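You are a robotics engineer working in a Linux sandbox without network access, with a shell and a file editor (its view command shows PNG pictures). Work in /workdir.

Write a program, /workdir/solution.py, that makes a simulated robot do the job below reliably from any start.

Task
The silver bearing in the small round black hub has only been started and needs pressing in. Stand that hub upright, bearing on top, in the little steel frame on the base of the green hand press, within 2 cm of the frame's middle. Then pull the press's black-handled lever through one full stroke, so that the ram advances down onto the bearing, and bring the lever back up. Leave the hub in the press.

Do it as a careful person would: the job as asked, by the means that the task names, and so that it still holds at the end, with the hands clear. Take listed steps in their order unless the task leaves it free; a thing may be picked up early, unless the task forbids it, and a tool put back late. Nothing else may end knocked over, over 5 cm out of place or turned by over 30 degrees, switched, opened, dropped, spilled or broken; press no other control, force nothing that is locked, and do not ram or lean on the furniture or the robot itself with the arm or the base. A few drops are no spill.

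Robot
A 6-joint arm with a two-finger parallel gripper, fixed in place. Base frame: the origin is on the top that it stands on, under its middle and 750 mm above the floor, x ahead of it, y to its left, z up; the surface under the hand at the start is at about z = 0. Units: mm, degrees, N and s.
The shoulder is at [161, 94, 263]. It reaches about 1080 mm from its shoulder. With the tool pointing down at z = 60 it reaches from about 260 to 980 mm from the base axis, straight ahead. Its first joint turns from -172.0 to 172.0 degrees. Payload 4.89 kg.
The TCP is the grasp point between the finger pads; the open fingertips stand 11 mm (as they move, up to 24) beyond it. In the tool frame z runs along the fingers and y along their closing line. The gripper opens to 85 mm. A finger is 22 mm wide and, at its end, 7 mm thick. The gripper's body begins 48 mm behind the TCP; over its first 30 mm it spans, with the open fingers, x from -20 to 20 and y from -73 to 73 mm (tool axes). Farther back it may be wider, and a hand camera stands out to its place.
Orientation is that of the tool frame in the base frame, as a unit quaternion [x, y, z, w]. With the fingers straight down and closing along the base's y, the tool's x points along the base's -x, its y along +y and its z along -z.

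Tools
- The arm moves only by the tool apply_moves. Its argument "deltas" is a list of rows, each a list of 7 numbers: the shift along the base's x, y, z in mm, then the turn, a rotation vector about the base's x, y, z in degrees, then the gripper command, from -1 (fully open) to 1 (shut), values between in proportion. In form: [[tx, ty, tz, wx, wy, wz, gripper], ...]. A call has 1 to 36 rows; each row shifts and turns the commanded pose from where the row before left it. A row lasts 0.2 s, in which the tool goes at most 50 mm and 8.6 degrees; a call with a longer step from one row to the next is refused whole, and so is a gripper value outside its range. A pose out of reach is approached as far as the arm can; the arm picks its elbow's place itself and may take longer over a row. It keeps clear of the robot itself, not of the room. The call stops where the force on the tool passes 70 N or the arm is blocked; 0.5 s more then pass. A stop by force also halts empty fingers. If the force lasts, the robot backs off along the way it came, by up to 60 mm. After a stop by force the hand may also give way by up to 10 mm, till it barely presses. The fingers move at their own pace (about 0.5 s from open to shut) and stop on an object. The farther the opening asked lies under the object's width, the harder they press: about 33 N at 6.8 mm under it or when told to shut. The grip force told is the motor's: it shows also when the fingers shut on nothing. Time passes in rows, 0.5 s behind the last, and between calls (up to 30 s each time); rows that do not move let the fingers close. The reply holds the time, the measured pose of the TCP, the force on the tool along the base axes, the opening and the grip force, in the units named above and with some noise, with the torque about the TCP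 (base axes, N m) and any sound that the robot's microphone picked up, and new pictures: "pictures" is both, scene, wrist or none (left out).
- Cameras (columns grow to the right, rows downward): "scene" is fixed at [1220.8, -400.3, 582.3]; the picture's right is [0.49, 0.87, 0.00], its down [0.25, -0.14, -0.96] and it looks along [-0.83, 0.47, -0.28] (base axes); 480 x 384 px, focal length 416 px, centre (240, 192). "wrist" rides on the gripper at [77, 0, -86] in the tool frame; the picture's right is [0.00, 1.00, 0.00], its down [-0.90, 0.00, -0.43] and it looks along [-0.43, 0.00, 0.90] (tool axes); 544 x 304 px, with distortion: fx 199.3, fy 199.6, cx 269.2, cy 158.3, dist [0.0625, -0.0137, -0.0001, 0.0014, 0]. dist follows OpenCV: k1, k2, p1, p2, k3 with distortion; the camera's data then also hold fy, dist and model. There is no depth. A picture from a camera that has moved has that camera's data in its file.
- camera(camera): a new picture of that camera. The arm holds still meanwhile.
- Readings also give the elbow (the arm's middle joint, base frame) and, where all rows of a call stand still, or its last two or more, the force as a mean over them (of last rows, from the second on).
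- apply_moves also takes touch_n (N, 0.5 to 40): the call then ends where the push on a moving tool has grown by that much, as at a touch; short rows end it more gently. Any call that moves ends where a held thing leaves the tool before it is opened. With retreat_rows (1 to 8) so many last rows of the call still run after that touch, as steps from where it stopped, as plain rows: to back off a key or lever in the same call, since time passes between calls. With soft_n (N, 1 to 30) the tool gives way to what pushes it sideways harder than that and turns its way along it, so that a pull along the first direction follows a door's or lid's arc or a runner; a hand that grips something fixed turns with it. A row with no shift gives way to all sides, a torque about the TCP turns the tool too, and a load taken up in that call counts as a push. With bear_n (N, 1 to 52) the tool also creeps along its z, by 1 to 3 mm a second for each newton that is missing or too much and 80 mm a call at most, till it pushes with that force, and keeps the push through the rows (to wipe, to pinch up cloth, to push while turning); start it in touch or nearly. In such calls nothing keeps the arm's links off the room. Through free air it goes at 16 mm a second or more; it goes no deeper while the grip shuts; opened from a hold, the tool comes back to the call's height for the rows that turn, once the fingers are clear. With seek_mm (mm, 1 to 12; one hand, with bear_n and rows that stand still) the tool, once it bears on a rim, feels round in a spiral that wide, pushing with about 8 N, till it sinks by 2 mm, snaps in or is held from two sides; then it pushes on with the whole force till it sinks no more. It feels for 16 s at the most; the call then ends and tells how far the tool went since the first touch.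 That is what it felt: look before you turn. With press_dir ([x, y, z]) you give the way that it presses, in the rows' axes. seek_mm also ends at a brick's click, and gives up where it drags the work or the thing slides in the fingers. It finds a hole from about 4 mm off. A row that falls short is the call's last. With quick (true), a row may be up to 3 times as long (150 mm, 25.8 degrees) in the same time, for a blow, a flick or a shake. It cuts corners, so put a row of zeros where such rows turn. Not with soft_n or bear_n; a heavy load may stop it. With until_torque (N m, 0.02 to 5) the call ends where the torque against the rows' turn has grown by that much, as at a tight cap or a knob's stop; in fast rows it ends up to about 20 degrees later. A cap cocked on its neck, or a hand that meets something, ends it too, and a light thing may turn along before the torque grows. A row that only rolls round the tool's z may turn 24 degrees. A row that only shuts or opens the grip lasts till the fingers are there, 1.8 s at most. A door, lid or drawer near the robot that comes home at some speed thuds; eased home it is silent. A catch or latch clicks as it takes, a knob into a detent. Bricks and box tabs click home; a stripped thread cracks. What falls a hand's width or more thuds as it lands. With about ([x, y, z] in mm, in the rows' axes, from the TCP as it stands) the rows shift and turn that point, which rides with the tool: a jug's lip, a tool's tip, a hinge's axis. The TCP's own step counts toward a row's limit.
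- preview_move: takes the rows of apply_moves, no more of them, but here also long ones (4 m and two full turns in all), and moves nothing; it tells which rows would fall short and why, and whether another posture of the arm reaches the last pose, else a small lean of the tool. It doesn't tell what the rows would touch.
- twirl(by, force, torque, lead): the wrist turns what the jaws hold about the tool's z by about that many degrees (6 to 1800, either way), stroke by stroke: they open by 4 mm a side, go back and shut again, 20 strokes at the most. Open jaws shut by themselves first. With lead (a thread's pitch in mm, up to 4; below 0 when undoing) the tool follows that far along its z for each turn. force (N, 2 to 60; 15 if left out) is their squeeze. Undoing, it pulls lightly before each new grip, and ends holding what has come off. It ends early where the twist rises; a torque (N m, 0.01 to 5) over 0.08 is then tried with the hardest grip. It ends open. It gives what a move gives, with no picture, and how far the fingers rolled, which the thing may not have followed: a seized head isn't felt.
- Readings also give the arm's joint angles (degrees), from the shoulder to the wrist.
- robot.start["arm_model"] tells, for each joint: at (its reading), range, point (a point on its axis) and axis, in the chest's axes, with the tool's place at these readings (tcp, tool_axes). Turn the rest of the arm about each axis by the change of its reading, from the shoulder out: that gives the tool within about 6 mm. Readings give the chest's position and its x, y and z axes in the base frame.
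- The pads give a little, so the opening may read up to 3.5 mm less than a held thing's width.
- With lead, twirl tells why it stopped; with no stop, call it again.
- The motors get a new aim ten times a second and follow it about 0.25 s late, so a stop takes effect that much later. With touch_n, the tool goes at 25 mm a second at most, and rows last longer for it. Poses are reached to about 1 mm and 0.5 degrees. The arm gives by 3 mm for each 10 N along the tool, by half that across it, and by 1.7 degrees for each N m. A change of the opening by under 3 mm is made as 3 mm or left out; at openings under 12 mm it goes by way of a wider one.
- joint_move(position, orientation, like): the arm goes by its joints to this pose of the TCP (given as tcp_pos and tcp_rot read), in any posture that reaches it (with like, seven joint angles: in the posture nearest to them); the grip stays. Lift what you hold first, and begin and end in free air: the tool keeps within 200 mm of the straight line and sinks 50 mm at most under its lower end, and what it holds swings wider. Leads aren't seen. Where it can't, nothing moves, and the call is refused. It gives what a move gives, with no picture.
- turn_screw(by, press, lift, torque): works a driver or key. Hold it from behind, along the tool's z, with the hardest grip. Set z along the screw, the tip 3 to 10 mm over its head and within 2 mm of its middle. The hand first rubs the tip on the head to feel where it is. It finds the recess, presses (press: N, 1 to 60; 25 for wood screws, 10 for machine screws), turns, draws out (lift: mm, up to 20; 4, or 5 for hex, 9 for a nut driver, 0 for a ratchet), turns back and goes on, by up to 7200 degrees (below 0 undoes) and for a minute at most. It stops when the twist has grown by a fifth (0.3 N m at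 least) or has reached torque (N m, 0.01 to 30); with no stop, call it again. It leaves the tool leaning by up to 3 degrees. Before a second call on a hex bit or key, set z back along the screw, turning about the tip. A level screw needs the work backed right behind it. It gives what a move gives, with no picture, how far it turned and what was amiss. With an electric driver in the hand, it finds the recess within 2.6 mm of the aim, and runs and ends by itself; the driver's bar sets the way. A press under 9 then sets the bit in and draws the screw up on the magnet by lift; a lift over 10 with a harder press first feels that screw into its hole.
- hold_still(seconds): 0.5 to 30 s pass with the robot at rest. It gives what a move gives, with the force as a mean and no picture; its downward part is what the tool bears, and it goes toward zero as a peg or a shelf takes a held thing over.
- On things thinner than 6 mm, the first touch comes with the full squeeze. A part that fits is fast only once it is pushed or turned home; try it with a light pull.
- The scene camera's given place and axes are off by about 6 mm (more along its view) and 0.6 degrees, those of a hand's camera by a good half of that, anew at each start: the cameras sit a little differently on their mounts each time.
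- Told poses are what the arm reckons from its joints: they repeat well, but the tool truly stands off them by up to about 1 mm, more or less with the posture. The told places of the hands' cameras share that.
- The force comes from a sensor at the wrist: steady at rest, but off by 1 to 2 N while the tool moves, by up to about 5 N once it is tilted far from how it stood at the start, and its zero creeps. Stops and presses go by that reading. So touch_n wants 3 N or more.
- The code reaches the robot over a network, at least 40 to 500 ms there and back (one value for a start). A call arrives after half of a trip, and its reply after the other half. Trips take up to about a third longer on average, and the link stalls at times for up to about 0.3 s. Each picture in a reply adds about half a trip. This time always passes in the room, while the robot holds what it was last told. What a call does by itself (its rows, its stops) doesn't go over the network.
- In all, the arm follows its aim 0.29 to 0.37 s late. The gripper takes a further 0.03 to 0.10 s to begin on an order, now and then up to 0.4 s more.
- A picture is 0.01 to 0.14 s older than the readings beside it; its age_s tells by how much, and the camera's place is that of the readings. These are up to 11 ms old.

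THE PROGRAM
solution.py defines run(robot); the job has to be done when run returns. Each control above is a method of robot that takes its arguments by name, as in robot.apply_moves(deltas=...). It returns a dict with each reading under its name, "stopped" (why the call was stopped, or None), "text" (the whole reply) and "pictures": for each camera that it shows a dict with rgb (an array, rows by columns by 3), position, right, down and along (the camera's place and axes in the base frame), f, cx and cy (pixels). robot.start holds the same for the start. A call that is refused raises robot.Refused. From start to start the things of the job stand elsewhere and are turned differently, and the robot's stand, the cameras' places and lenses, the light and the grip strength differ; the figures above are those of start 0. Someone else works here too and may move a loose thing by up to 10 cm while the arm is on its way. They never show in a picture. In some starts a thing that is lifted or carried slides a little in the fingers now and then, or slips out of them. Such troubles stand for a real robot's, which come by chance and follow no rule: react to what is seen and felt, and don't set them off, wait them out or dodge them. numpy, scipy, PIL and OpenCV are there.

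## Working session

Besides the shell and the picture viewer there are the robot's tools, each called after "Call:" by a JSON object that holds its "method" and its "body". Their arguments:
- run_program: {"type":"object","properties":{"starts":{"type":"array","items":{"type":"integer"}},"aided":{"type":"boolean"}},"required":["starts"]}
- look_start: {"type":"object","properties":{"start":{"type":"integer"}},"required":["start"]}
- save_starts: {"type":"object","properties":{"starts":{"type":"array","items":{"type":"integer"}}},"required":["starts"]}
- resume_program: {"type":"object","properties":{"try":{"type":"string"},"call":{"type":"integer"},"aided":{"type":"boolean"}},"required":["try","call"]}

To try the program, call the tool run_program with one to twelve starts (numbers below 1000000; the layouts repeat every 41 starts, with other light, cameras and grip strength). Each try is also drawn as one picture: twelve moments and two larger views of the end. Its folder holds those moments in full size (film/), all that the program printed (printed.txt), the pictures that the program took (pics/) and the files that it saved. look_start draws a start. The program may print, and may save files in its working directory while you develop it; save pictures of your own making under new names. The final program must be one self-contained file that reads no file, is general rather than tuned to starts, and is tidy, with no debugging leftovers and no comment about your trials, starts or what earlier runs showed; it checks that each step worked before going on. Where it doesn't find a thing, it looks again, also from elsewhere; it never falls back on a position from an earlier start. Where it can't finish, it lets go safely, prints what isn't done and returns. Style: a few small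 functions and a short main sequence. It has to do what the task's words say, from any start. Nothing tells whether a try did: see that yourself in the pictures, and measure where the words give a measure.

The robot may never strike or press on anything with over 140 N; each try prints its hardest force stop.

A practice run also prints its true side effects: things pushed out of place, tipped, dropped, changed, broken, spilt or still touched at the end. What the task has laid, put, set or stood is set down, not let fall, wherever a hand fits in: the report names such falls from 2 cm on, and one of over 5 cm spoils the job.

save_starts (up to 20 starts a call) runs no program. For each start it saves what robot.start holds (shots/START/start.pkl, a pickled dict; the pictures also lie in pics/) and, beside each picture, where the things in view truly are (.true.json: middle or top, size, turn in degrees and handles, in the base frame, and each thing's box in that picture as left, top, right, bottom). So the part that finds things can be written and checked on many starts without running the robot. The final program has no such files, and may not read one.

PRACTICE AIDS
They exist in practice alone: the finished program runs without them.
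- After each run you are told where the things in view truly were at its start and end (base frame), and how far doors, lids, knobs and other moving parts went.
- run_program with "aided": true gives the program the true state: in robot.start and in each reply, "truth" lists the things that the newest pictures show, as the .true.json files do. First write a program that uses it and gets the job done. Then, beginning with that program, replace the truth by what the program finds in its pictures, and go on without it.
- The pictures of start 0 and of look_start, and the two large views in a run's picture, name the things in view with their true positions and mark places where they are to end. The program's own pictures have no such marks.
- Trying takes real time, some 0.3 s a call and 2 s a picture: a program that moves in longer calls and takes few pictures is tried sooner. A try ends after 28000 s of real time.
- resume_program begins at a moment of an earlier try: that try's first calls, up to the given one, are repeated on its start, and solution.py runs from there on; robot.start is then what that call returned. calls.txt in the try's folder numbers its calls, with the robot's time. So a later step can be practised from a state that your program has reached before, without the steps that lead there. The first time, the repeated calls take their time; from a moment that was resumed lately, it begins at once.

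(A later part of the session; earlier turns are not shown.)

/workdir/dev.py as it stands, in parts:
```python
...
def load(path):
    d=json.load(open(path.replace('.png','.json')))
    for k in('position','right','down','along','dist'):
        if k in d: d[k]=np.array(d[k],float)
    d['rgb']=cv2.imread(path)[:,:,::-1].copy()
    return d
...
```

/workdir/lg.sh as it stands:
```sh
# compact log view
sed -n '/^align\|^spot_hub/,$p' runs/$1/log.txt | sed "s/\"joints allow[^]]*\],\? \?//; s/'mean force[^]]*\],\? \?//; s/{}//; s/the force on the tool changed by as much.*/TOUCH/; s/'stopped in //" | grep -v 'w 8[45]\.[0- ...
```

```bash
cd /workdir && bash lg.sh 026_start2060 x 150; echo; bash lg.sh 026_start32 x 150
```

```text
align [499.4,-370.6,0] -0.29 [-1,0.5,-7,-0,-0.7,0.2]
best [-196.7,56.9,31,10,58] gap 0.9 31
best [-189.4,58.5,34.1,0,10] gap 4.0 432
fit_hub 1 near [-187.5,58.5,0] -> [-188.5,59.2,0] worth 1.11   # 68 T tilt 0)] | [-188.7,59.6,0]
best [-139.3,18,31,0,58] gap 14.1 2980
best [-131.9,18,34.1,0,10] gap 21.8 72
lower 0.03929172638297729
put_aside [-130,18,0]
best [-139.3,18,31,0,58] gap 14.1 31
fit_hub 1 near [-130,18,0] -> [-129.2,17.5,0] worth 1.01   # 82 T tilt 0)] | [-130.5,17.9,0]
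best [-9.3,0,56,0,58] gap 9.2 31
fit_hub 2 near [-10.5,0,25] -> [-11,0.8,29.1] worth 0.55/0.68/0.45/0.59   # 157 T tilt 16)] | [-13.4,1.5,30]
inspect (array([-11.        ,  0.75      , 29.11665148]),False,False)
best [-20.3,0.8,60.1,0,58] gap 14.8 31
best [-9.3,0,56,0,58] gap 9.2 31
lower 4.083327864915603
lower 3.9833278649156014
lower 4.083327864915603
lower 3.9833278649156014
lower 6.8833278649156
lower 3.9833278649156014
lower 4.083327864915603
lower 4.183327864915604
put_in_press [0,0,25]
fit_hub 2 near [0,0,25] -> [-1.5,-0.8,29.1] worth 0.56/0.67/0.52/0.60   # 192 T tilt 11)] | [-2.4,-0.4,28]
inspect (array([-1.5       ,-0.75      ,29.11665148]),False,False)
best [-10.8,-0.8,60.1,0,58] gap 10.7 31
best [-9.3,0,56,0,58] gap 9.2 31
lower 3.8833278649156
lower 3.8833278649156
lower 3.9833278649156014
lower 3.9833278649156014
lower 8.183327864915604
lower 10.883327864915607
lower 4.483327864915601
lower 3.8833278649156
put_in_press [0,0,25]
fit_hub 2 near [0,0,25] -> [-1,-0.5,29.1] worth 0.57/0.70/0.53/0.61   # 227 T tilt 10)] | [-1.4,0.6,28]
inspect (array([-1.        ,-0.5       ,29.11665148]),False,False)
best [-10.3,-0.5,60.1,0,58] gap 10.2 31
best [-9.3,0,56,0,58] gap 9.2 31
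lower 3.3833278649156
put_in_press [0,0,25]
fit_hub 2 near [0,0,25] -> [1,-1,25] worth 0.81/0.62/0.60/0.72   # 248 T tilt 0)] | [0.6,-0.4,25]
inspect (array([ 1.,-1.,25.]),True_,False)
pull 101.8
fit_hub 2 near [0,0,25] -> [1,-0.5,25] worth 0.68/0.64/0.93/0.77   # 293 T tilt 0)] | [0.6,-0.4,25]
inspect (array([ 1. ,-0.5,25. ]),True_,True)

align [500.3,-369.3,0] 0.29 [2.1,-0.5,-0,-0.5,0,0.2]
spot_hub [-186,34.5,14] 0.41
best [-193.3,37.3,31,20,58] gap -1.3 31
best [-186.4,40.7,34.1,-5,10] gap 7.2 432
fit_hub 1 near [-184.5,40.5,0] -> [-184.8,41,0] worth 1.01   # 68 T tilt 0)] | [-185.1,40.3,-0]
best [-158,-131.3,31,90,58] gap 10.3 2410
best [-159.9,-121.8,34.1,-5,10] gap 13.7 72
lower 1.1392917263829716
put_aside [-158,-122,0]
best [-158,-131.3,31,90,58] gap 10.3 31
fit_hub 1 near [-158,-122,0] -> [-158,-122,0] worth 0.89   # 82 T tilt 0)] | [-157.9,-122.9,-0]
best [-9.3,0,56,0,58] gap 9.2 31
lower 0.18332786491559716
put_in_press [0,0,25]
fit_hub 2 near [0,0,25] -> [-0.8,1.2,25] worth 0.86/0.68/0.60/0.71   # 100 T tilt 0)] | [-1.3,0.4,25]
inspect (array([-0.75, 1.25,25.  ]),True_,False)
pull 101.2
fit_hub 2 near [0,0,25] -> [-0.2,1.2,25] worth 0.66/0.65/0.96/0.79   # 144 T tilt 0)] | [-1.3,0.4,25]
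inspect (array([-0.25, 1.25,25.  ]),True_,True)
```

```bash
cd /workdir && cp main.py main_v9.py && cp main_v8.py main.py && cp main_v8.py solution.py && python3 solution.py && grep -n -i "truth\|open(\|pickle\|wrap\|test" solution.py; wc -l solution.py
```

```text
867 solution.py
```

Call:
{"method": "run_program", "body": {"starts": [3690,3692,3693,3695,3698,3701,3702,3704,3708,3712,3714,3717]}}

```text
start 3690: the program ran to its end; ended at 219 s after 210 calls; force stops 0; side effects: none; picture: runs/027_start3690/film.png
truly, at the start (base frame, mm): red-dot spindle hub middle [465.0, -24.0, 11.0], turned -136.0 degrees; press anvil top [615.0, 92.0, 25.0], turned -45.0 degrees; press lever middle [691.0, 112.0, 326.0], turned to -0.0 degrees (shut 0.0, open 110.0); press ram middle [615.0, 92.0, 165.0], slid to 0.0 (shut 0.0, open 50.0)
truly, at the end (base frame, mm): red-dot spindle hub middle [615.0, 91.0, 36.0], turned -134.0 degrees; press anvil top [615.0, 92.0, 25.0], turned -45.0 degrees; press lever middle [691.0, 112.0, 326.0], turned to -0.0 degrees (shut 0.0, open 110.0); lid middle [687.0, -29.0, 41.0], turned -45.0 degrees; press ram middle [615.0, 92.0, 165.0], slid to 0.0 (shut 0.0, open 50.0); white spacer middle [593.0, -58.0, 18.0], turned -45.0 degrees; parts tub middle [687.0, -29.0, 21.0], turned -45.0 degrees; white spacer middle [581.0, -17.0, 18.0], turned -45.0 degrees; alcohol pad middle [620.0, -229.0, 7.0], turned -45.0 degrees; board brush middle [552.0, -254.0, 17.0], turned -45.0 degrees; white spacer middle [543.0, 4.0, 18.0], turned -45.0 degrees; white spacer middle [542.0, 36.0, 18.0], turned -45.0 degrees; red-dot hub bearing middle [615.0, 91.0, 43.0], slid to 6.6 (shut 0.0, open 7.0); white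 spacer middle [497.0, 45.0, 18.0], turned -45.0 degrees; sponge middle [637.0, -346.0, 15.0]; white spacer middle [489.0, 73.0, 18.0], turned -45.0 degrees
truly, parts that move: press lever turns from 0 (shut) to 110 (open) degrees: -0 at the start, -0 to 99.7 on the way, -0 at the end; press ram slides from 0 (shut) to 50 (open) mm: 0 at the start, 0 to 43.5 on the way, 0 at the end; red-dot hub bearing slides from 0 (shut) to 7 (open) mm: 0 at the start, 0 to 6.6 on the way, 6.6 at the end; curing box drawer slides from 0 (shut) to 170 (open) mm: -0 at the start, -0 to -0 on the way, -0 at the end; curing box start button slides from 0 (shut) to 4 (open) mm: -0 at the start, -0 to -0 on the way, -0 at the end; colour dial turns from 0 (shut) to 200 (open) degrees: 0 at the start, 0 to 0 on the way, 0 at the end
Setback: the hub is not where it was seen.
Done: the hub stands in the press, its bearing is pressed in and the lever is up.

start 3692: the program ran to its end; ended at 153 s after 131 calls; force stops 0; side effects: none; picture: runs/027_start3692/film.png
truly, at the start (base frame, mm): red-dot spindle hub middle [491.0, 24.0, 11.0], turned -45.0 degrees; press anvil top [615.0, 92.0, 25.0], turned -45.0 degrees; press lever middle [691.0, 111.0, 326.0], turned to -0.0 degrees (shut 0.0, open 110.0); motor clamp pads middle [348.0, 503.0, 168.0], slid to -0.0 (shut 0.0, open 4.0)
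truly, at the end (base frame, mm): red-dot spindle hub middle [615.0, 92.0, 36.0], turned -116.0 degrees; press anvil top [615.0, 92.0, 25.0], turned -45.0 degrees; press lever middle [691.0, 111.0, 326.0], turned to -0.0 degrees (shut 0.0, open 110.0); press ram middle [615.0, 92.0, 165.0], slid to 0.0 (shut 0.0, open 50.0); lid middle [689.0, 3.0, 41.0], turned -45.0 degrees; white spacer middle [594.0, -25.0, 18.0], turned -45.0 degrees; alcohol pad middle [619.0, -229.0, 7.0], turned -45.0 degrees; board brush middle [552.0, -255.0, 17.0], turned -45.0 degrees; parts tub middle [689.0, 3.0, 21.0], turned -45.0 degrees; white spacer middle [583.0, 16.0, 18.0], turned -45.0 degrees; white spacer middle [544.0, 37.0, 18.0], turned -45.0 degrees; red-dot hub bearing middle [615.0, 92.0, 43.0], slid to 6.6 (shut 0.0, open 7.0); white spacer middle [543.0, 68.0, 18.0], turned -45.0 degrees; white spacer middle [499.0, 77.0, 18.0], turned -45.0 degrees; curing box drawer middle [890.0, -129.0, 34.0], slid to 0.0 (shut 0.0, open 170.0); white spacer middle [490.0, 105.0, 18.0], turned -45.0 degrees
truly, parts that move: press lever turns from 0 (shut) to 110 (open) degrees: -0 at the start, -0 to 99.8 on the way, -0 at the end; motor clamp pads slides from 0 (shut) to 4 (open) mm: -0 at the start, -0 to -0 on the way, -0 at the end; press ram slides from 0 (shut) to 50 (open) mm: 0 at the start, 0 to 43.5 on the way, 0 at the end; curing box drawer slides from 0 (shut) to 170 (open) mm: 0 at the start, 0 to 0 on the way, 0 at the end; curing box start button slides from 0 (shut) to 4 (open) mm: -0 at the start, -0 to -0 on the way, -0 at the end; red-dot hub bearing slides from 0 (shut) to 7 (open) mm: 0 at the start, 0 to 6.6 on the way, 6.6 at the end; colour dial turns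 from 0 (shut) to 200 (open) degrees: 0 at the start, 0 to 0 on the way, 0 at the end
Done: the hub stands in the press, its bearing is pressed in and the lever is up.

start 3693: the program ran to its end; ended at 146 s after 144 calls; force stops 0; side effects: none; picture: runs/027_start3693/film.png
truly, at the start (base frame, mm): red-dot spindle hub middle [310.0, -410.0, 11.0], turned -90.0 degrees; press anvil top [500.0, -370.0, 25.0], turned -90.0 degrees; press lever middle [567.0, -410.0, 326.0], turned to -0.0 degrees (shut 0.0, open 110.0)
truly, at the end (base frame, mm): red-dot spindle hub middle [500.0, -370.0, 36.0], turned -90.0 degrees; press anvil top [500.0, -370.0, 25.0], turned -90.0 degrees; press lever middle [567.0, -410.0, 326.0], turned to -0.0 degrees (shut 0.0, open 110.0); lid middle [465.0, -500.0, 41.0], turned -90.0 degrees; press ram middle [500.0, -370.0, 165.0], slid to 0.0 (shut 0.0, open 50.0); white spacer middle [378.0, -453.0, 18.0], turned -90.0 degrees; parts tub middle [465.0, -500.0, 21.0], turned -90.0 degrees; alcohol pad middle [276.0, -600.0, 7.0], turned -90.0 degrees; white spacer middle [399.0, -416.0, 18.0], turned -90.0 degrees; board brush middle [210.0, -570.0, 17.0], turned -90.0 degrees; white spacer middle [387.0, -374.0, 18.0], turned -90.0 degrees; white spacer middle [408.0, -351.0, 18.0], turned -90.0 degrees; red-dot hub bearing middle [500.0, -370.0, 43.0], slid to 6.6 (shut 0.0, open 7.0); white spacer middle [383.0, -313.0, 18.0], turned -90.0 degrees; white spacer middle [397.0, -287.0, 18.0], turned -90.0 degrees; curing box drawer middle [538.0, -720.0, 34.0], slid to 0.0 (shut 0.0, open 170.0)
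truly, parts that move: press lever turns from 0 (shut) to 110 (open) degrees: -0 at the start, -0 to 99.8 on the way, -0 at the end; press ram slides from 0 (shut) to 50 (open) mm: 0 at the start, 0 to 43.5 on the way, 0 at the end; red-dot hub bearing slides from 0 (shut) to 7 (open) mm: 0 at the start, 0 to 6.6 on the way, 6.6 at the end; curing box drawer slides from 0 (shut) to 170 (open) mm: 0 at the start, 0 to 0 on the way, 0 at the end; curing box start button slides from 0 (shut) to 4 (open) mm: -0 at the start, -0 to -0 on the way, -0 at the end; colour dial turns from 0 (shut) to 200 (open) degrees: 0 at the start, 0 to 0 on the way, 0 at the end
Done: the hub stands in the press, its bearing is pressed in and the lever is up.

start 3695: the program ran to its end; ended at 130 s after 123 calls; force stops 0; side effects: none; picture: runs/027_start3695/film.png
truly, at the start (base frame, mm): red-dot spindle hub middle [393.0, -272.0, 11.0], turned 43.0 degrees; press anvil top [686.0, -49.0, 25.0], turned -45.0 degrees; press lever middle [762.0, -30.0, 326.0], turned to -0.0 degrees (shut 0.0, open 110.0)
truly, at the end (base frame, mm): red-dot spindle hub middle [687.0, -51.0, 36.0], turned 48.0 degrees; press anvil top [686.0, -49.0, 25.0], turned -45.0 degrees; press lever middle [762.0, -30.0, 326.0], turned to -0.0 degrees (shut 0.0, open 110.0); press ram middle [686.0, -49.0, 165.0], slid to 0.0 (shut 0.0, open 50.0); lid middle [759.0, -139.0, 41.0], turned -45.0 degrees; white spacer middle [664.0, -167.0, 18.0], turned -45.0 degrees; alcohol pad middle [690.0, -370.0, 7.0], turned -45.0 degrees; board brush middle [622.0, -396.0, 17.0], turned -45.0 degrees; parts tub middle [759.0, -139.0, 21.0], turned -45.0 degrees; white spacer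 middle [653.0, -126.0, 18.0], turned -45.0 degrees; white spacer middle [615.0, -105.0, 18.0], turned -45.0 degrees; red-dot hub bearing middle [687.0, -51.0, 43.0], slid to 6.6 (shut 0.0, open 7.0); white spacer middle [613.0, -74.0, 18.0], turned -45.0 degrees; sponge middle [707.0, -488.0, 15.0]; white spacer middle [569.0, -65.0, 18.0], turned -45.0 degrees; curing box drawer middle [961.0, -270.0, 34.0], slid to 0.0 (shut 0.0, open 170.0)
truly, parts that move: press lever turns from 0 (shut) to 110 (open) degrees: -0 at the start, -0 to 99.7 on the way, -0 at the end; press ram slides from 0 (shut) to 50 (open) mm: 0 at the start, 0 to 43.5 on the way, 0 at the end; curing box drawer slides from 0 (shut) to 170 (open) mm: 0 at the start, 0 to 0 on the way, 0 at the end; curing box start button slides from 0 (shut) to 4 (open) mm: -0 at the start, -0 to -0 on the way, -0 at the end; colour dial turns from 0 (shut) to 200 (open) degrees: 0 at the start, 0 to 0 on the way, 0 at the end; red-dot hub bearing slides from 0 (shut) to 7 (open) mm: 0 at the start, 0 to 6.6 on the way, 6.6 at the end
Done: the hub stands in the press, its bearing is pressed in and the lever is up.

start 3698: the program ran to its end; ended at 156 s after 144 calls; force stops 0; side effects: none; picture: runs/027_start3698/film.png
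truly, at the start (base frame, mm): red-dot spindle hub middle [539.0, 139.0, 11.0], turned -130.0 degrees; press anvil top [615.0, 92.0, 25.0], turned -45.0 degrees; press lever middle [691.0, 112.0, 326.0], turned to -0.0 degrees (shut 0.0, open 110.0); motor clamp pads middle [347.0, 503.0, 168.0], slid to -0.0 (shut 0.0, open 4.0); motor clamp middle [358.0, 514.0, 163.0], turned to 95.0 degrees (shut 0.0, open 95.0); motor clamp catch middle [254.0, 410.0, 107.0], slid to -0.0 (shut 0.0, open 9.0)
truly, at the end (base frame, mm): red-dot spindle hub middle [615.0, 92.0, 36.0], turned -76.0 degrees; press anvil top [615.0, 92.0, 25.0], turned -45.0 degrees; press lever middle [691.0, 112.0, 326.0], turned to -0.0 degrees (shut 0.0, open 110.0); lid middle [651.0, -34.0, 41.0], turned -45.0 degrees; press ram middle [615.0, 92.0, 165.0], slid to 0.0 (shut 0.0, open 50.0); white spacer middle [557.0, -63.0, 18.0], turned -45.0 degrees; alcohol pad middle [620.0, -229.0, 7.0], turned -45.0 degrees; white spacer middle [545.0, -22.0, 18.0], turned -45.0 degrees; board brush middle [552.0, -254.0, 17.0], turned -45.0 degrees; white spacer middle [507.0, -1.0, 18.0], turned -45.0 degrees; red-dot hub bearing middle [615.0, 92.0, 43.0], slid to 6.6 (shut 0.0, open 7.0); white spacer middle [506.0, 31.0, 18.0], turned -45.0 degrees; white spacer middle [461.0, 40.0, 18.0], turned -45.0 degrees; curing box drawer middle [890.0, -128.0, 34.0], slid to 0.0 (shut 0.0, open 170.0); white spacer middle [453.0, 68.0, 18.0], turned -45.0 degrees; lamp head middle [339.0, 106.0, 28.0], turned -42.0 degrees
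truly, parts that move: press lever turns from 0 (shut) to 110 (open) degrees: -0 at the start, -0 to 99.8 on the way, -0 at the end; motor clamp pads slides from 0 (shut) to 4 (open) mm: -0 at the start, -0 to -0 on the way, -0 at the end; motor clamp turns from 0 (shut) to 95 (open) degrees: 95 at the start, 95 to 95 on the way, 95 at the end; motor clamp catch slides from 0 (shut) to 9 (open) mm: -0 at the start, -0 to -0 on the way, -0 at the end; press ram slides from 0 (shut) to 50 (open) mm: 0 at the start, 0 to 43.5 on the way, 0 at the end; curing box drawer slides from 0 (shut) to 170 (open) mm: 0 at the start, 0 to 0 on the way, 0 at the end; curing box start button slides from 0 (shut) to 4 (open) mm: -0 at the start, -0 to -0 on the way, -0 at the end; red-dot hub bearing slides from 0 (shut) to 7 (open) mm: 0 at the start, 0 to 6.6 on the way, 6.6 at the end
Done: the hub stands in the press, its bearing is pressed in and the lever is up.

start 3701: the program ran to its end; ended at 199 s after 144 calls; force stops 0; side effects: none; picture: runs/027_start3701/film.png
truly, at the start (base frame, mm): red-dot spindle hub middle [545.0, 128.0, 11.0], turned 142.0 degrees; press anvil top [615.0, 92.0, 25.0], turned -45.0 degrees; press lever middle [691.0, 112.0, 326.0], turned to -0.0 degrees (shut 0.0, open 110.0)
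truly, at the end (base frame, mm): red-dot spindle hub middle [615.0, 93.0, 36.0], turned 162.0 degrees; press anvil top [615.0, 92.0, 25.0], turned -45.0 degrees; press lever middle [691.0, 112.0, 326.0], turned to -0.0 degrees (shut 0.0, open 110.0); press ram middle [615.0, 92.0, 165.0], slid to 0.0 (shut 0.0, open 50.0); lid middle [686.0, 0.0, 41.0], turned -45.0 degrees; white spacer middle [591.0, -28.0, 18.0], turned -45.0 degrees; alcohol pad middle [620.0, -229.0, 7.0], turned -45.0 degrees; board brush middle [552.0, -254.0, 17.0], turned -45.0 degrees; parts tub middle [686.0, 0.0, 21.0], turned -45.0 degrees; white spacer middle [580.0, 13.0, 18.0], turned -45.0 degrees; white spacer middle [542.0, 34.0, 18.0], turned -45.0 degrees; red-dot hub bearing middle [615.0, 93.0, 43.0], slid to 6.6 (shut 0.0, open 7.0); white spacer middle [540.0, 65.0, 18.0], turned -45.0 degrees; sponge middle [637.0, -346.0, 15.0]; white spacer middle [496.0, 74.0, 18.0], turned -45.0 degrees; curing box drawer middle [890.0, -128.0, 34.0], slid to 0.0 (shut 0.0, open 170.0)
truly, parts that move: press lever turns from 0 (shut) to 110 (open) degrees: -0 at the start, -0 to 99.7 on the way, -0 at the end; press ram slides from 0 (shut) to 50 (open) mm: 0 at the start, 0 to 43.5 on the way, 0 at the end; curing box drawer slides from 0 (shut) to 170 (open) mm: 0 at the start, 0 to 0 on the way, 0 at the end; curing box start button slides from 0 (shut) to 4 (open) mm: -0 at the start, -0 to -0 on the way, -0 at the end; red-dot hub bearing slides from 0 (shut) to 7 (open) mm: 0 at the start, 0 to 6.6 on the way, 6.6 at the end; colour dial turns from 0 (shut) to 200 (open) degrees: 0 at the start, 0 to 0 on the way, 0 at the end
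Done: the hub stands in the press, its bearing is pressed in and the lever is up.

start 3702: the program ran to its end; ended at 212 s after 215 calls; force stops 0; side effects: none; picture: runs/027_start3702/film.png
truly, at the start (base frame, mm): red-dot spindle hub middle [418.0, -366.0, 11.0], turned -83.0 degrees; press anvil top [500.0, -370.0, 25.0], turned -90.0 degrees; press lever middle [567.0, -410.0, 326.0], turned to -0.0 degrees (shut 0.0, open 110.0); press ram middle [500.0, -370.0, 165.0], slid to 0.0 (shut 0.0, open 50.0)
truly, at the end (base frame, mm): red-dot spindle hub middle [500.0, -371.0, 36.0], turned -167.0 degrees; press anvil top [500.0, -370.0, 25.0], turned -90.0 degrees; press lever middle [567.0, -410.0, 326.0], turned to -0.0 degrees (shut 0.0, open 110.0); lid middle [434.0, -485.0, 41.0], turned -90.0 degrees; press ram middle [500.0, -370.0, 165.0], slid to 0.0 (shut 0.0, open 50.0); white spacer middle [347.0, -438.0, 18.0], turned -90.0 degrees; parts tub middle [434.0, -485.0, 21.0], turned -90.0 degrees; alcohol pad middle [276.0, -600.0, 7.0], turned -90.0 degrees; white spacer middle [368.0, -401.0, 18.0], turned -90.0 degrees; board brush middle [210.0, -570.0, 17.0], turned -90.0 degrees; white spacer middle [356.0, -359.0, 18.0], turned -90.0 degrees; red-dot hub bearing middle [500.0, -371.0, 43.0], slid to 6.6 (shut 0.0, open 7.0); white spacer middle [377.0, -336.0, 18.0], turned -90.0 degrees; white spacer middle [352.0, -298.0, 18.0], turned -90.0 degrees; curing box drawer middle [538.0, -720.0, 34.0], slid to 0.0 (shut 0.0, open 170.0); white spacer middle [366.0, -272.0, 18.0], turned -90.0 degrees
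truly, parts that move: press lever turns from 0 (shut) to 110 (open) degrees: -0 at the start, -0 to 99.7 on the way, -0 at the end; press ram slides from 0 (shut) to 50 (open) mm: 0 at the start, 0 to 43.5 on the way, 0 at the end; curing box drawer slides from 0 (shut) to 170 (open) mm: 0 at the start, 0 to 0 on the way, 0 at the end; red-dot hub bearing slides from 0 (shut) to 7 (open) mm: 0 at the start, 0 to 6.6 on the way, 6.6 at the end; curing box start button slides from 0 (shut) to 4 (open) mm: -0 at the start, -0 to -0 on the way, -0 at the end; colour dial turns from 0 (shut) to 200 (open) degrees: 0 at the start, 0 to 0 on the way, 0 at the end
Setback: there is no room on the bench to change the grip.
Done: the hub stands in the press, its bearing is pressed in and the lever is up.

start 3704: the program ran to its end; ended at 203 s after 212 calls; force stops 0; side effects: none; picture: runs/027_start3704/film.png
truly, at the start (base frame, mm): red-dot spindle hub middle [470.0, -26.0, 11.0], turned 53.0 degrees; press anvil top [615.0, 92.0, 25.0], turned -45.0 degrees; press lever middle [691.0, 112.0, 326.0], turned to -0.0 degrees (shut 0.0, open 110.0)
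truly, at the end (base frame, mm): red-dot spindle hub middle [615.0, 91.0, 36.0], turned 38.0 degrees; press anvil top [615.0, 92.0, 25.0], turned -45.0 degrees; press lever middle [691.0, 112.0, 326.0], turned to -0.0 degrees (shut 0.0, open 110.0); lid middle [656.0, -29.0, 41.0], turned -45.0 degrees; press ram middle [615.0, 92.0, 165.0], slid to 0.0 (shut 0.0, open 50.0); white spacer middle [561.0, -58.0, 18.0], turned -45.0 degrees; parts tub middle [656.0, -29.0, 21.0], turned -45.0 degrees; alcohol pad middle [620.0, -229.0, 7.0], turned -45.0 degrees; white spacer middle [550.0, -17.0, 18.0], turned -45.0 degrees; board brush middle [552.0, -254.0, 17.0], turned -45.0 degrees; white spacer middle [512.0, 4.0, 18.0], turned -45.0 degrees; red-dot hub bearing middle [615.0, 91.0, 43.0], slid to 6.6 (shut 0.0, open 7.0); white spacer middle [511.0, 36.0, 18.0], turned -45.0 degrees; white spacer middle [466.0, 45.0, 18.0], turned -45.0 degrees; white spacer middle [457.0, 73.0, 18.0], turned -45.0 degrees; curing box drawer middle [890.0, -128.0, 34.0], slid to 0.0 (shut 0.0, open 170.0)
truly, parts that move: press lever turns from 0 (shut) to 110 (open) degrees: -0 at the start, -0 to 99.7 on the way, -0 at the end; press ram slides from 0 (shut) to 50 (open) mm: 0 at the start, 0 to 43.5 on the way, 0 at the end; red-dot hub bearing slides from 0 (shut) to 7 (open) mm: 0 at the start, 0 to 6.6 on the way, 6.6 at the end; curing box drawer slides from 0 (shut) to 170 (open) mm: 0 at the start, 0 to 0 on the way, 0 at the end; colour dial turns from 0 (shut) to 200 (open) degrees: 0 at the start, 0 to 0 on the way, 0 at the end
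Setback: the fingers did not close on the hub's boss.
Done: the hub stands in the press, its bearing is pressed in and the lever is up.

start 3708: the program ran to its end; ended at 160 s after 138 calls; force stops 0; side effects: none; picture: runs/027_start3708/film.png
truly, at the start (base frame, mm): red-dot spindle hub middle [373.0, -228.0, 11.0], turned 138.0 degrees; press anvil top [686.0, -49.0, 25.0], turned -45.0 degrees; press lever middle [762.0, -30.0, 326.0], turned to -0.0 degrees (shut 0.0, open 110.0); press ram middle [686.0, -49.0, 165.0], slid to 0.0 (shut 0.0, open 50.0)
truly, at the end (base frame, mm): red-dot spindle hub middle [685.0, -50.0, 36.0], turned 149.0 degrees; press anvil top [686.0, -49.0, 25.0], turned -45.0 degrees; press lever middle [762.0, -30.0, 326.0], turned to -0.0 degrees (shut 0.0, open 110.0); lid middle [724.0, -174.0, 41.0], turned -45.0 degrees; press ram middle [686.0, -49.0, 165.0], slid to 0.0 (shut 0.0, open 50.0); white spacer middle [629.0, -202.0, 18.0], turned -45.0 degrees; parts tub middle [724.0, -174.0, 21.0], turned -45.0 degrees; alcohol pad middle [690.0, -370.0, 7.0], turned -45.0 degrees; white spacer middle [618.0, -161.0, 18.0], turned -45.0 degrees; board brush middle [622.0, -396.0, 17.0], turned -45.0 degrees; white spacer middle [580.0, -140.0, 18.0], turned -45.0 degrees; red-dot hub bearing middle [685.0, -50.0, 43.0], slid to 6.6 (shut 0.0, open 7.0); white spacer middle [578.0, -109.0, 18.0], turned -45.0 degrees; sponge middle [707.0, -488.0, 15.0]; white spacer middle [534.0, -99.0, 18.0], turned -45.0 degrees; white spacer middle [525.0, -71.0, 18.0], turned -45.0 degrees
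truly, parts that move: press lever turns from 0 (shut) to 110 (open) degrees: -0 at the start, -0 to 99.8 on the way, -0 at the end; press ram slides from 0 (shut) to 50 (open) mm: 0 at the start, 0 to 43.5 on the way, 0 at the end; curing box drawer slides from 0 (shut) to 170 (open) mm: 0 at the start, 0 to 0 on the way, 0 at the end; curing box start button slides from 0 (shut) to 4 (open) mm: -0 at the start, -0 to -0 on the way, -0 at the end; colour dial turns from 0 (shut) to 200 (open) degrees: 0 at the start, 0 to 0 on the way, 0 at the end; red-dot hub bearing slides from 0 (shut) to 7 (open) mm: 0 at the start, 0 to 6.6 on the way, 6.6 at the end; motor pinion turns from 0 (shut) to 360 (open) degrees: -0 at the start, -0 to -0 on the way, -0 at the end
Done: the hub stands in the press, its bearing is pressed in and the lever is up.

start 3712: the program ran to its end; ended at 245 s after 158 calls; force stops 0; side effects: none; picture: runs/027_start3712/film.png
truly, at the start (base frame, mm): red-dot spindle hub middle [549.0, -297.0, 11.0], turned -6.0 degrees; press anvil top [500.0, -370.0, 25.0], turned -90.0 degrees; press lever middle [567.0, -410.0, 326.0], turned to -0.0 degrees (shut 0.0, open 110.0)
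truly, at the end (base frame, mm): red-dot spindle hub middle [501.0, -369.0, 36.0], turned -15.0 degrees; press anvil top [500.0, -370.0, 25.0], turned -90.0 degrees; press lever middle [567.0, -410.0, 326.0], turned to -0.0 degrees (shut 0.0, open 110.0); press ram middle [500.0, -370.0, 165.0], slid to 0.0 (shut 0.0, open 50.0); lid middle [486.0, -485.0, 41.0], turned -90.0 degrees; white spacer middle [399.0, -438.0, 18.0], turned -90.0 degrees; alcohol pad middle [276.0, -600.0, 7.0], turned -90.0 degrees; board brush middle [210.0, -570.0, 17.0], turned -90.0 degrees; parts tub middle [486.0, -485.0, 21.0], turned -90.0 degrees; white spacer middle [420.0, -401.0, 18.0], turned -90.0 degrees; white spacer middle [408.0, -359.0, 18.0], turned -90.0 degrees; red-dot hub bearing middle [501.0, -369.0, 43.0], slid to 6.6 (shut 0.0, open 7.0); white spacer middle [429.0, -336.0, 18.0], turned -90.0 degrees; white spacer middle [404.0, -298.0, 18.0], turned -90.0 degrees; curing box drawer middle [538.0, -720.0, 34.0], slid to 0.0 (shut 0.0, open 170.0); white spacer middle [418.0, -272.0, 18.0], turned -90.0 degrees
truly, parts that move: press lever turns from 0 (shut) to 110 (open) degrees: -0 at the start, -0 to 99.7 on the way, -0 at the end; press ram slides from 0 (shut) to 50 (open) mm: 0 at the start, 0 to 43.5 on the way, 0 at the end; curing box drawer slides from 0 (shut) to 170 (open) mm: 0 at the start, 0 to 0 on the way, 0 at the end; curing box start button slides from 0 (shut) to 4 (open) mm: -0 at the start, -0 to -0 on the way, -0 at the end; red-dot hub bearing slides from 0 (shut) to 7 (open) mm: 0 at the start, 0 to 6.6 on the way, 6.6 at the end; colour dial turns from 0 (shut) to 200 (open) degrees: 0 at the start, 0 to 0 on the way, 0 at the end
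Done: the hub stands in the press, its bearing is pressed in and the lever is up.

start 3714: the program ran to its end; ended at 191 s after 144 calls; force stops 0; side effects: none; picture: runs/027_start3714/film.png
truly, at the start (base frame, mm): red-dot spindle hub middle [310.0, -244.0, 11.0], turned 83.0 degrees; press anvil top [500.0, -370.0, 25.0], turned -90.0 degrees; press lever middle [567.0, -410.0, 326.0], turned to -0.0 degrees (shut 0.0, open 110.0); press ram middle [500.0, -370.0, 165.0], slid to 0.0 (shut 0.0, open 50.0)
truly, at the end (base frame, mm): red-dot spindle hub middle [500.0, -370.0, 36.0], turned -16.0 degrees; press anvil top [500.0, -370.0, 25.0], turned -90.0 degrees; press lever middle [567.0, -410.0, 326.0], turned to -0.0 degrees (shut 0.0, open 110.0); lid middle [435.0, -485.0, 41.0], turned -90.0 degrees; press ram middle [500.0, -370.0, 165.0], slid to 0.0 (shut 0.0, open 50.0); white spacer middle [348.0, -438.0, 18.0], turned -90.0 degrees; alcohol pad middle [276.0, -600.0, 7.0], turned -90.0 degrees; white spacer middle [369.0, -401.0, 18.0], turned -90.0 degrees; board brush middle [210.0, -570.0, 17.0], turned -90.0 degrees; white spacer middle [357.0, -359.0, 18.0], turned -90.0 degrees; red-dot hub bearing middle [500.0, -370.0, 43.0], slid to 6.6 (shut 0.0, open 7.0); white spacer middle [378.0, -336.0, 18.0], turned -90.0 degrees; white spacer middle [353.0, -298.0, 18.0], turned -90.0 degrees; white spacer middle [367.0, -272.0, 18.0], turned -90.0 degrees; curing box drawer middle [538.0, -720.0, 34.0], slid to 0.0 (shut 0.0, open 170.0); lamp head middle [315.0, -165.0, 28.0], turned -87.0 degrees
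truly, parts that move: press lever turns from 0 (shut) to 110 (open) degrees: -0 at the start, -0 to 99.7 on the way, -0 at the end; press ram slides from 0 (shut) to 50 (open) mm: 0 at the start, 0 to 43.5 on the way, 0 at the end; curing box drawer slides from 0 (shut) to 170 (open) mm: 0 at the start, 0 to 0 on the way, 0 at the end; curing box start button slides from 0 (shut) to 4 (open) mm: -0 at the start, -0 to -0 on the way, -0 at the end; red-dot hub bearing slides from 0 (shut) to 7 (open) mm: 0 at the start, 0 to 6.6 on the way, 6.6 at the end; colour dial turns from 0 (shut) to 200 (open) degrees: 0 at the start, 0 to 0 on the way, 0 at the end
Done: the hub stands in the press, its bearing is pressed in and the lever is up.

start 3717: the program ran to its end; ended at 174 s after 139 calls; force stops 0; side effects: none; picture: runs/027_start3717/film.png
truly, at the start (base frame, mm): red-dot spindle hub middle [389.0, -239.0, 11.0], turned 52.0 degrees; press anvil top [686.0, -49.0, 25.0], turned -45.0 degrees; press lever middle [762.0, -30.0, 326.0], turned to -0.0 degrees (shut 0.0, open 110.0)
truly, at the end (base frame, mm): red-dot spindle hub middle [686.0, -50.0, 36.0], turned 52.0 degrees; press anvil top [686.0, -49.0, 25.0], turned -45.0 degrees; press lever middle [762.0, -30.0, 326.0], turned to -0.0 degrees (shut 0.0, open 110.0); lid middle [721.0, -176.0, 41.0], turned -45.0 degrees; press ram middle [686.0, -49.0, 165.0], slid to 0.0 (shut 0.0, open 50.0); white spacer middle [627.0, -205.0, 18.0], turned -45.0 degrees; parts tub middle [721.0, -176.0, 21.0], turned -45.0 degrees; alcohol pad middle [690.0, -370.0, 7.0], turned -45.0 degrees; white spacer middle [615.0, -164.0, 18.0], turned -45.0 degrees; board brush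 middle [622.0, -396.0, 17.0], turned -45.0 degrees; white spacer middle [577.0, -143.0, 18.0], turned -45.0 degrees; red-dot hub bearing middle [686.0, -50.0, 43.0], slid to 6.6 (shut 0.0, open 7.0); white spacer middle [576.0, -111.0, 18.0], turned -45.0 degrees; sponge middle [707.0, -488.0, 15.0]; white spacer middle [531.0, -102.0, 18.0], turned -45.0 degrees; curing box drawer middle [961.0, -270.0, 34.0], slid to 0.0 (shut 0.0, open 170.0)
truly, parts that move: press lever turns from 0 (shut) to 110 (open) degrees: -0 at the start, -0 to 99.7 on the way, -0 at the end; press ram slides from 0 (shut) to 50 (open) mm: 0 at the start, 0 to 43.5 on the way, 0 at the end; curing box drawer slides from 0 (shut) to 170 (open) mm: 0 at the start, 0 to 0 on the way, 0 at the end; curing box start button slides from 0 (shut) to 4 (open) mm: -0 at the start, -0 to -0 on the way, -0 at the end; colour dial turns from 0 (shut) to 200 (open) degrees: 0 at the start, 0 to 0 on the way, 0 at the end; red-dot hub bearing slides from 0 (shut) to 7 (open) mm: 0 at the start, 0 to 6.6 on the way, 6.6 at the end
Done: the hub stands in the press, its bearing is pressed in and the lever is up.
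```

View /workdir/runs/027_start3704/film.png

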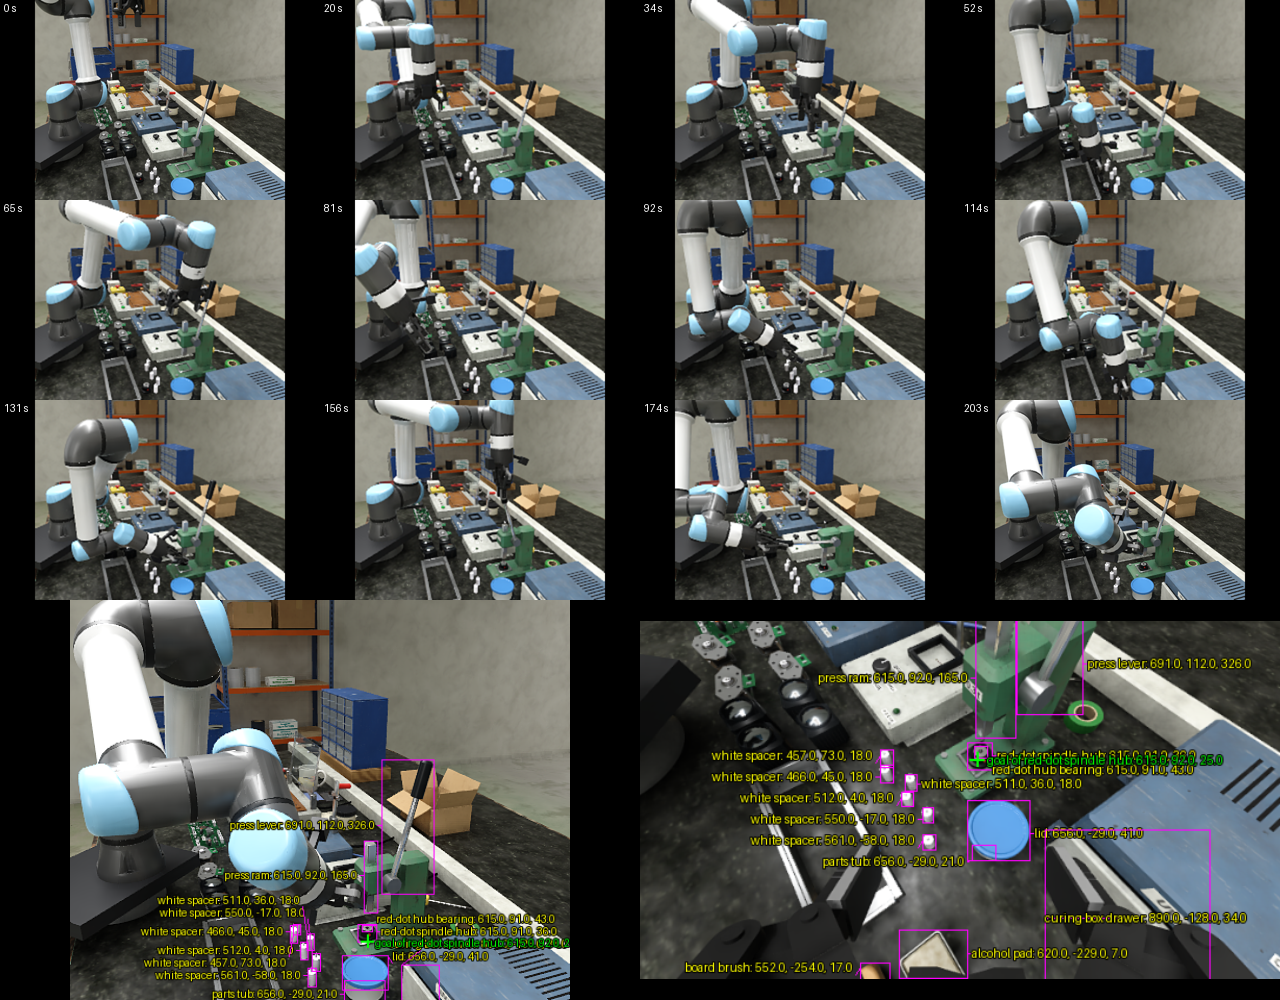

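View /workdir/runs/027_start3702/film.png

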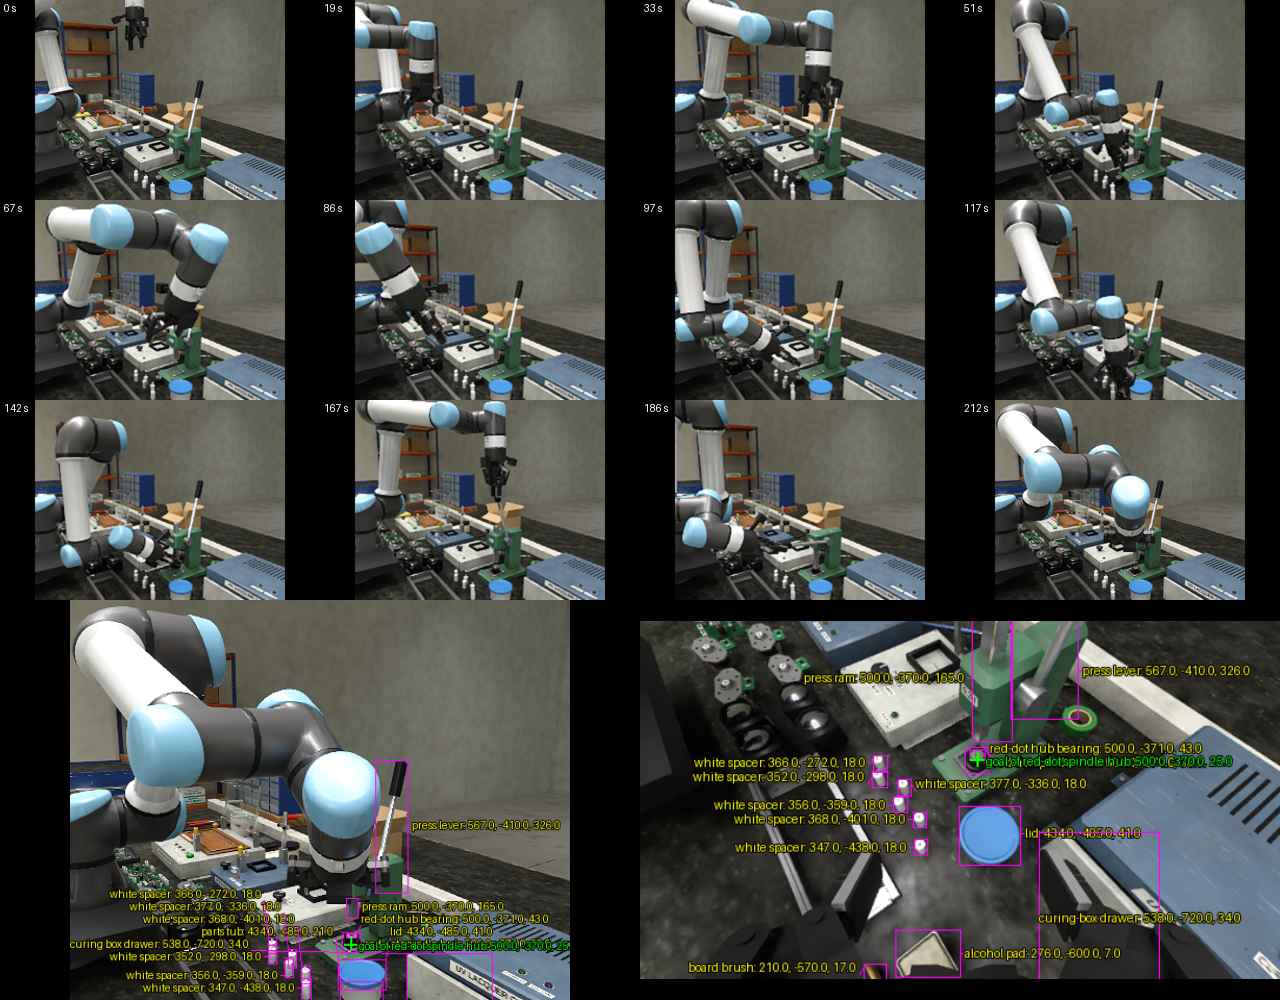

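View /workdir/runs/027_start3690/film.png

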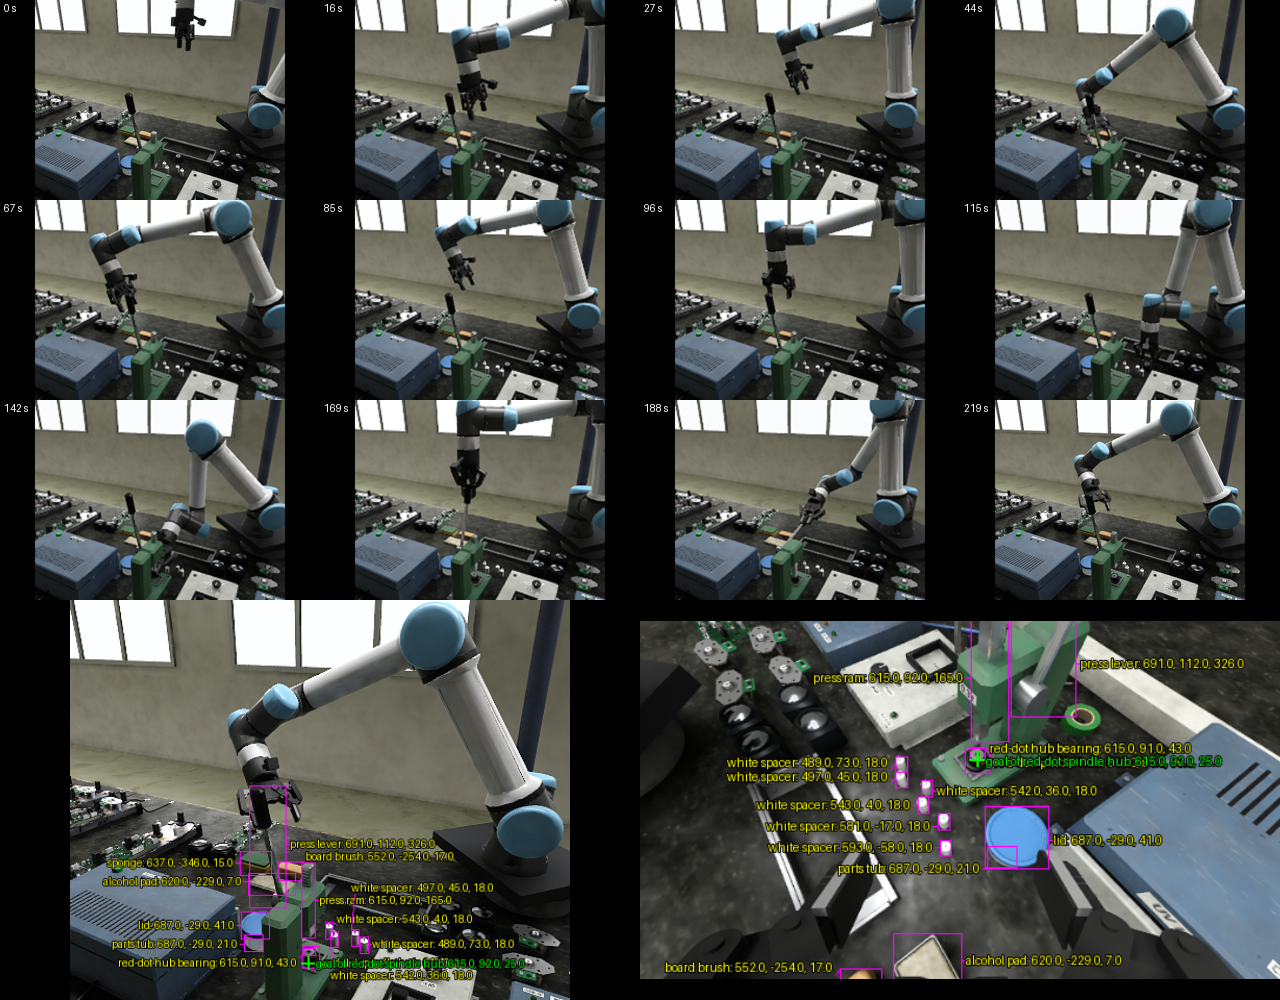

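```bash
cd /workdir; ls runs/027_start3704 runs/027_start3704/pics | head -40; sed -n 60,80p runs/027_start3704/calls.txt | cut -c1-220; cmp solution.py main_v8.py && echo same
```

```text
runs/027_start3704:
calls.txt
film
film.png
pics
printed.txt
solution.py

runs/027_start3704/pics:
000_scene.json
000_scene.png
000_wrist.json
000_wrist.png
003_wrist.json
003_wrist.png
006_wrist.json
006_wrist.png
010_wrist.json
010_wrist.png
013_wrist.json
013_wrist.png
016_wrist.json
016_wrist.png
019_wrist.json
019_wrist.png
023_wrist.json
023_wrist.png
026_wrist.json
026_wrist.png
029_wrist.json
029_wrist.png
032_wrist.json
032_wrist.png
036_wrist.json
036_wrist.png
039_wrist.json
039_wrist.png
042_wrist.json
042_wrist.png
045_wrist.json
60 36.9 s camera
61 37.0 s preview_move
62 39.3 s apply_moves
63 39.3 s camera
64 46.9 s preview_move
65 47.0 s preview_move
66 47.0 s preview_move
67 49.1 s apply_moves
68 49.1 s camera
69 52.0 s apply_moves
70 53.1 s apply_moves
71 54.2 s apply_moves
72 55.7 s apply_moves
73 55.8 s preview_move
74 58.9 s apply_moves
75 59.0 s preview_move
76 60.5 s apply_moves
77 60.5 s camera
78 60.6 s preview_move
79 62.0 s apply_moves
80 62.0 s camera
same
```

```bash
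cd /workdir && cat > e22.py <<'E'
import json,glob,sys,numpy as np,cv2
rows=[]
for r in sys.argv[1:]:
    fs=sorted(glob.glob(f'runs/{r}/pics/*_wrist.json'))
    d=[json.load(open(f)) for f in fs]
    P=np.array([x['position'] for x in d])
    idx=[i for i in range(len(P)) if 245<P[i,2]<262][:2]
    print(r,[fs[i][-14:] for i in idx],P[idx].round())
    ims=[]
    for i in idx:
        j=i-3
        im=cv2.imread(fs[j][:-4]+'png'); cv2.putText(im,r[4:]+' '+fs[j][-14:-11],(5,15),0,0.5,(0,255,255),1); ims.append(im)
    rows.append(np.hstack(ims))
cv2.imwrite('tmp/missed.png',np.vstack(rows))
E
python3 e22.py 027_start3704 027_start3690 024_start30 024_start40
```

```text
027_start3704 ['065_wrist.json', '142_wrist.json'] [[630. -69. 251.]
 [624. -71. 256.]]
027_start3690 ['068_wrist.json', '142_wrist.json'] [[638. -72. 251.]
 [626. -72. 256.]]
024_start30 ['067_wrist.json', '145_wrist.json'] [[ 396. -495.  251.]
 [ 391. -492.  256.]]
024_start40 ['067_wrist.json', '143_wrist.json'] [[ 402. -502.  251.]
 [ 392. -493.  256.]]
```

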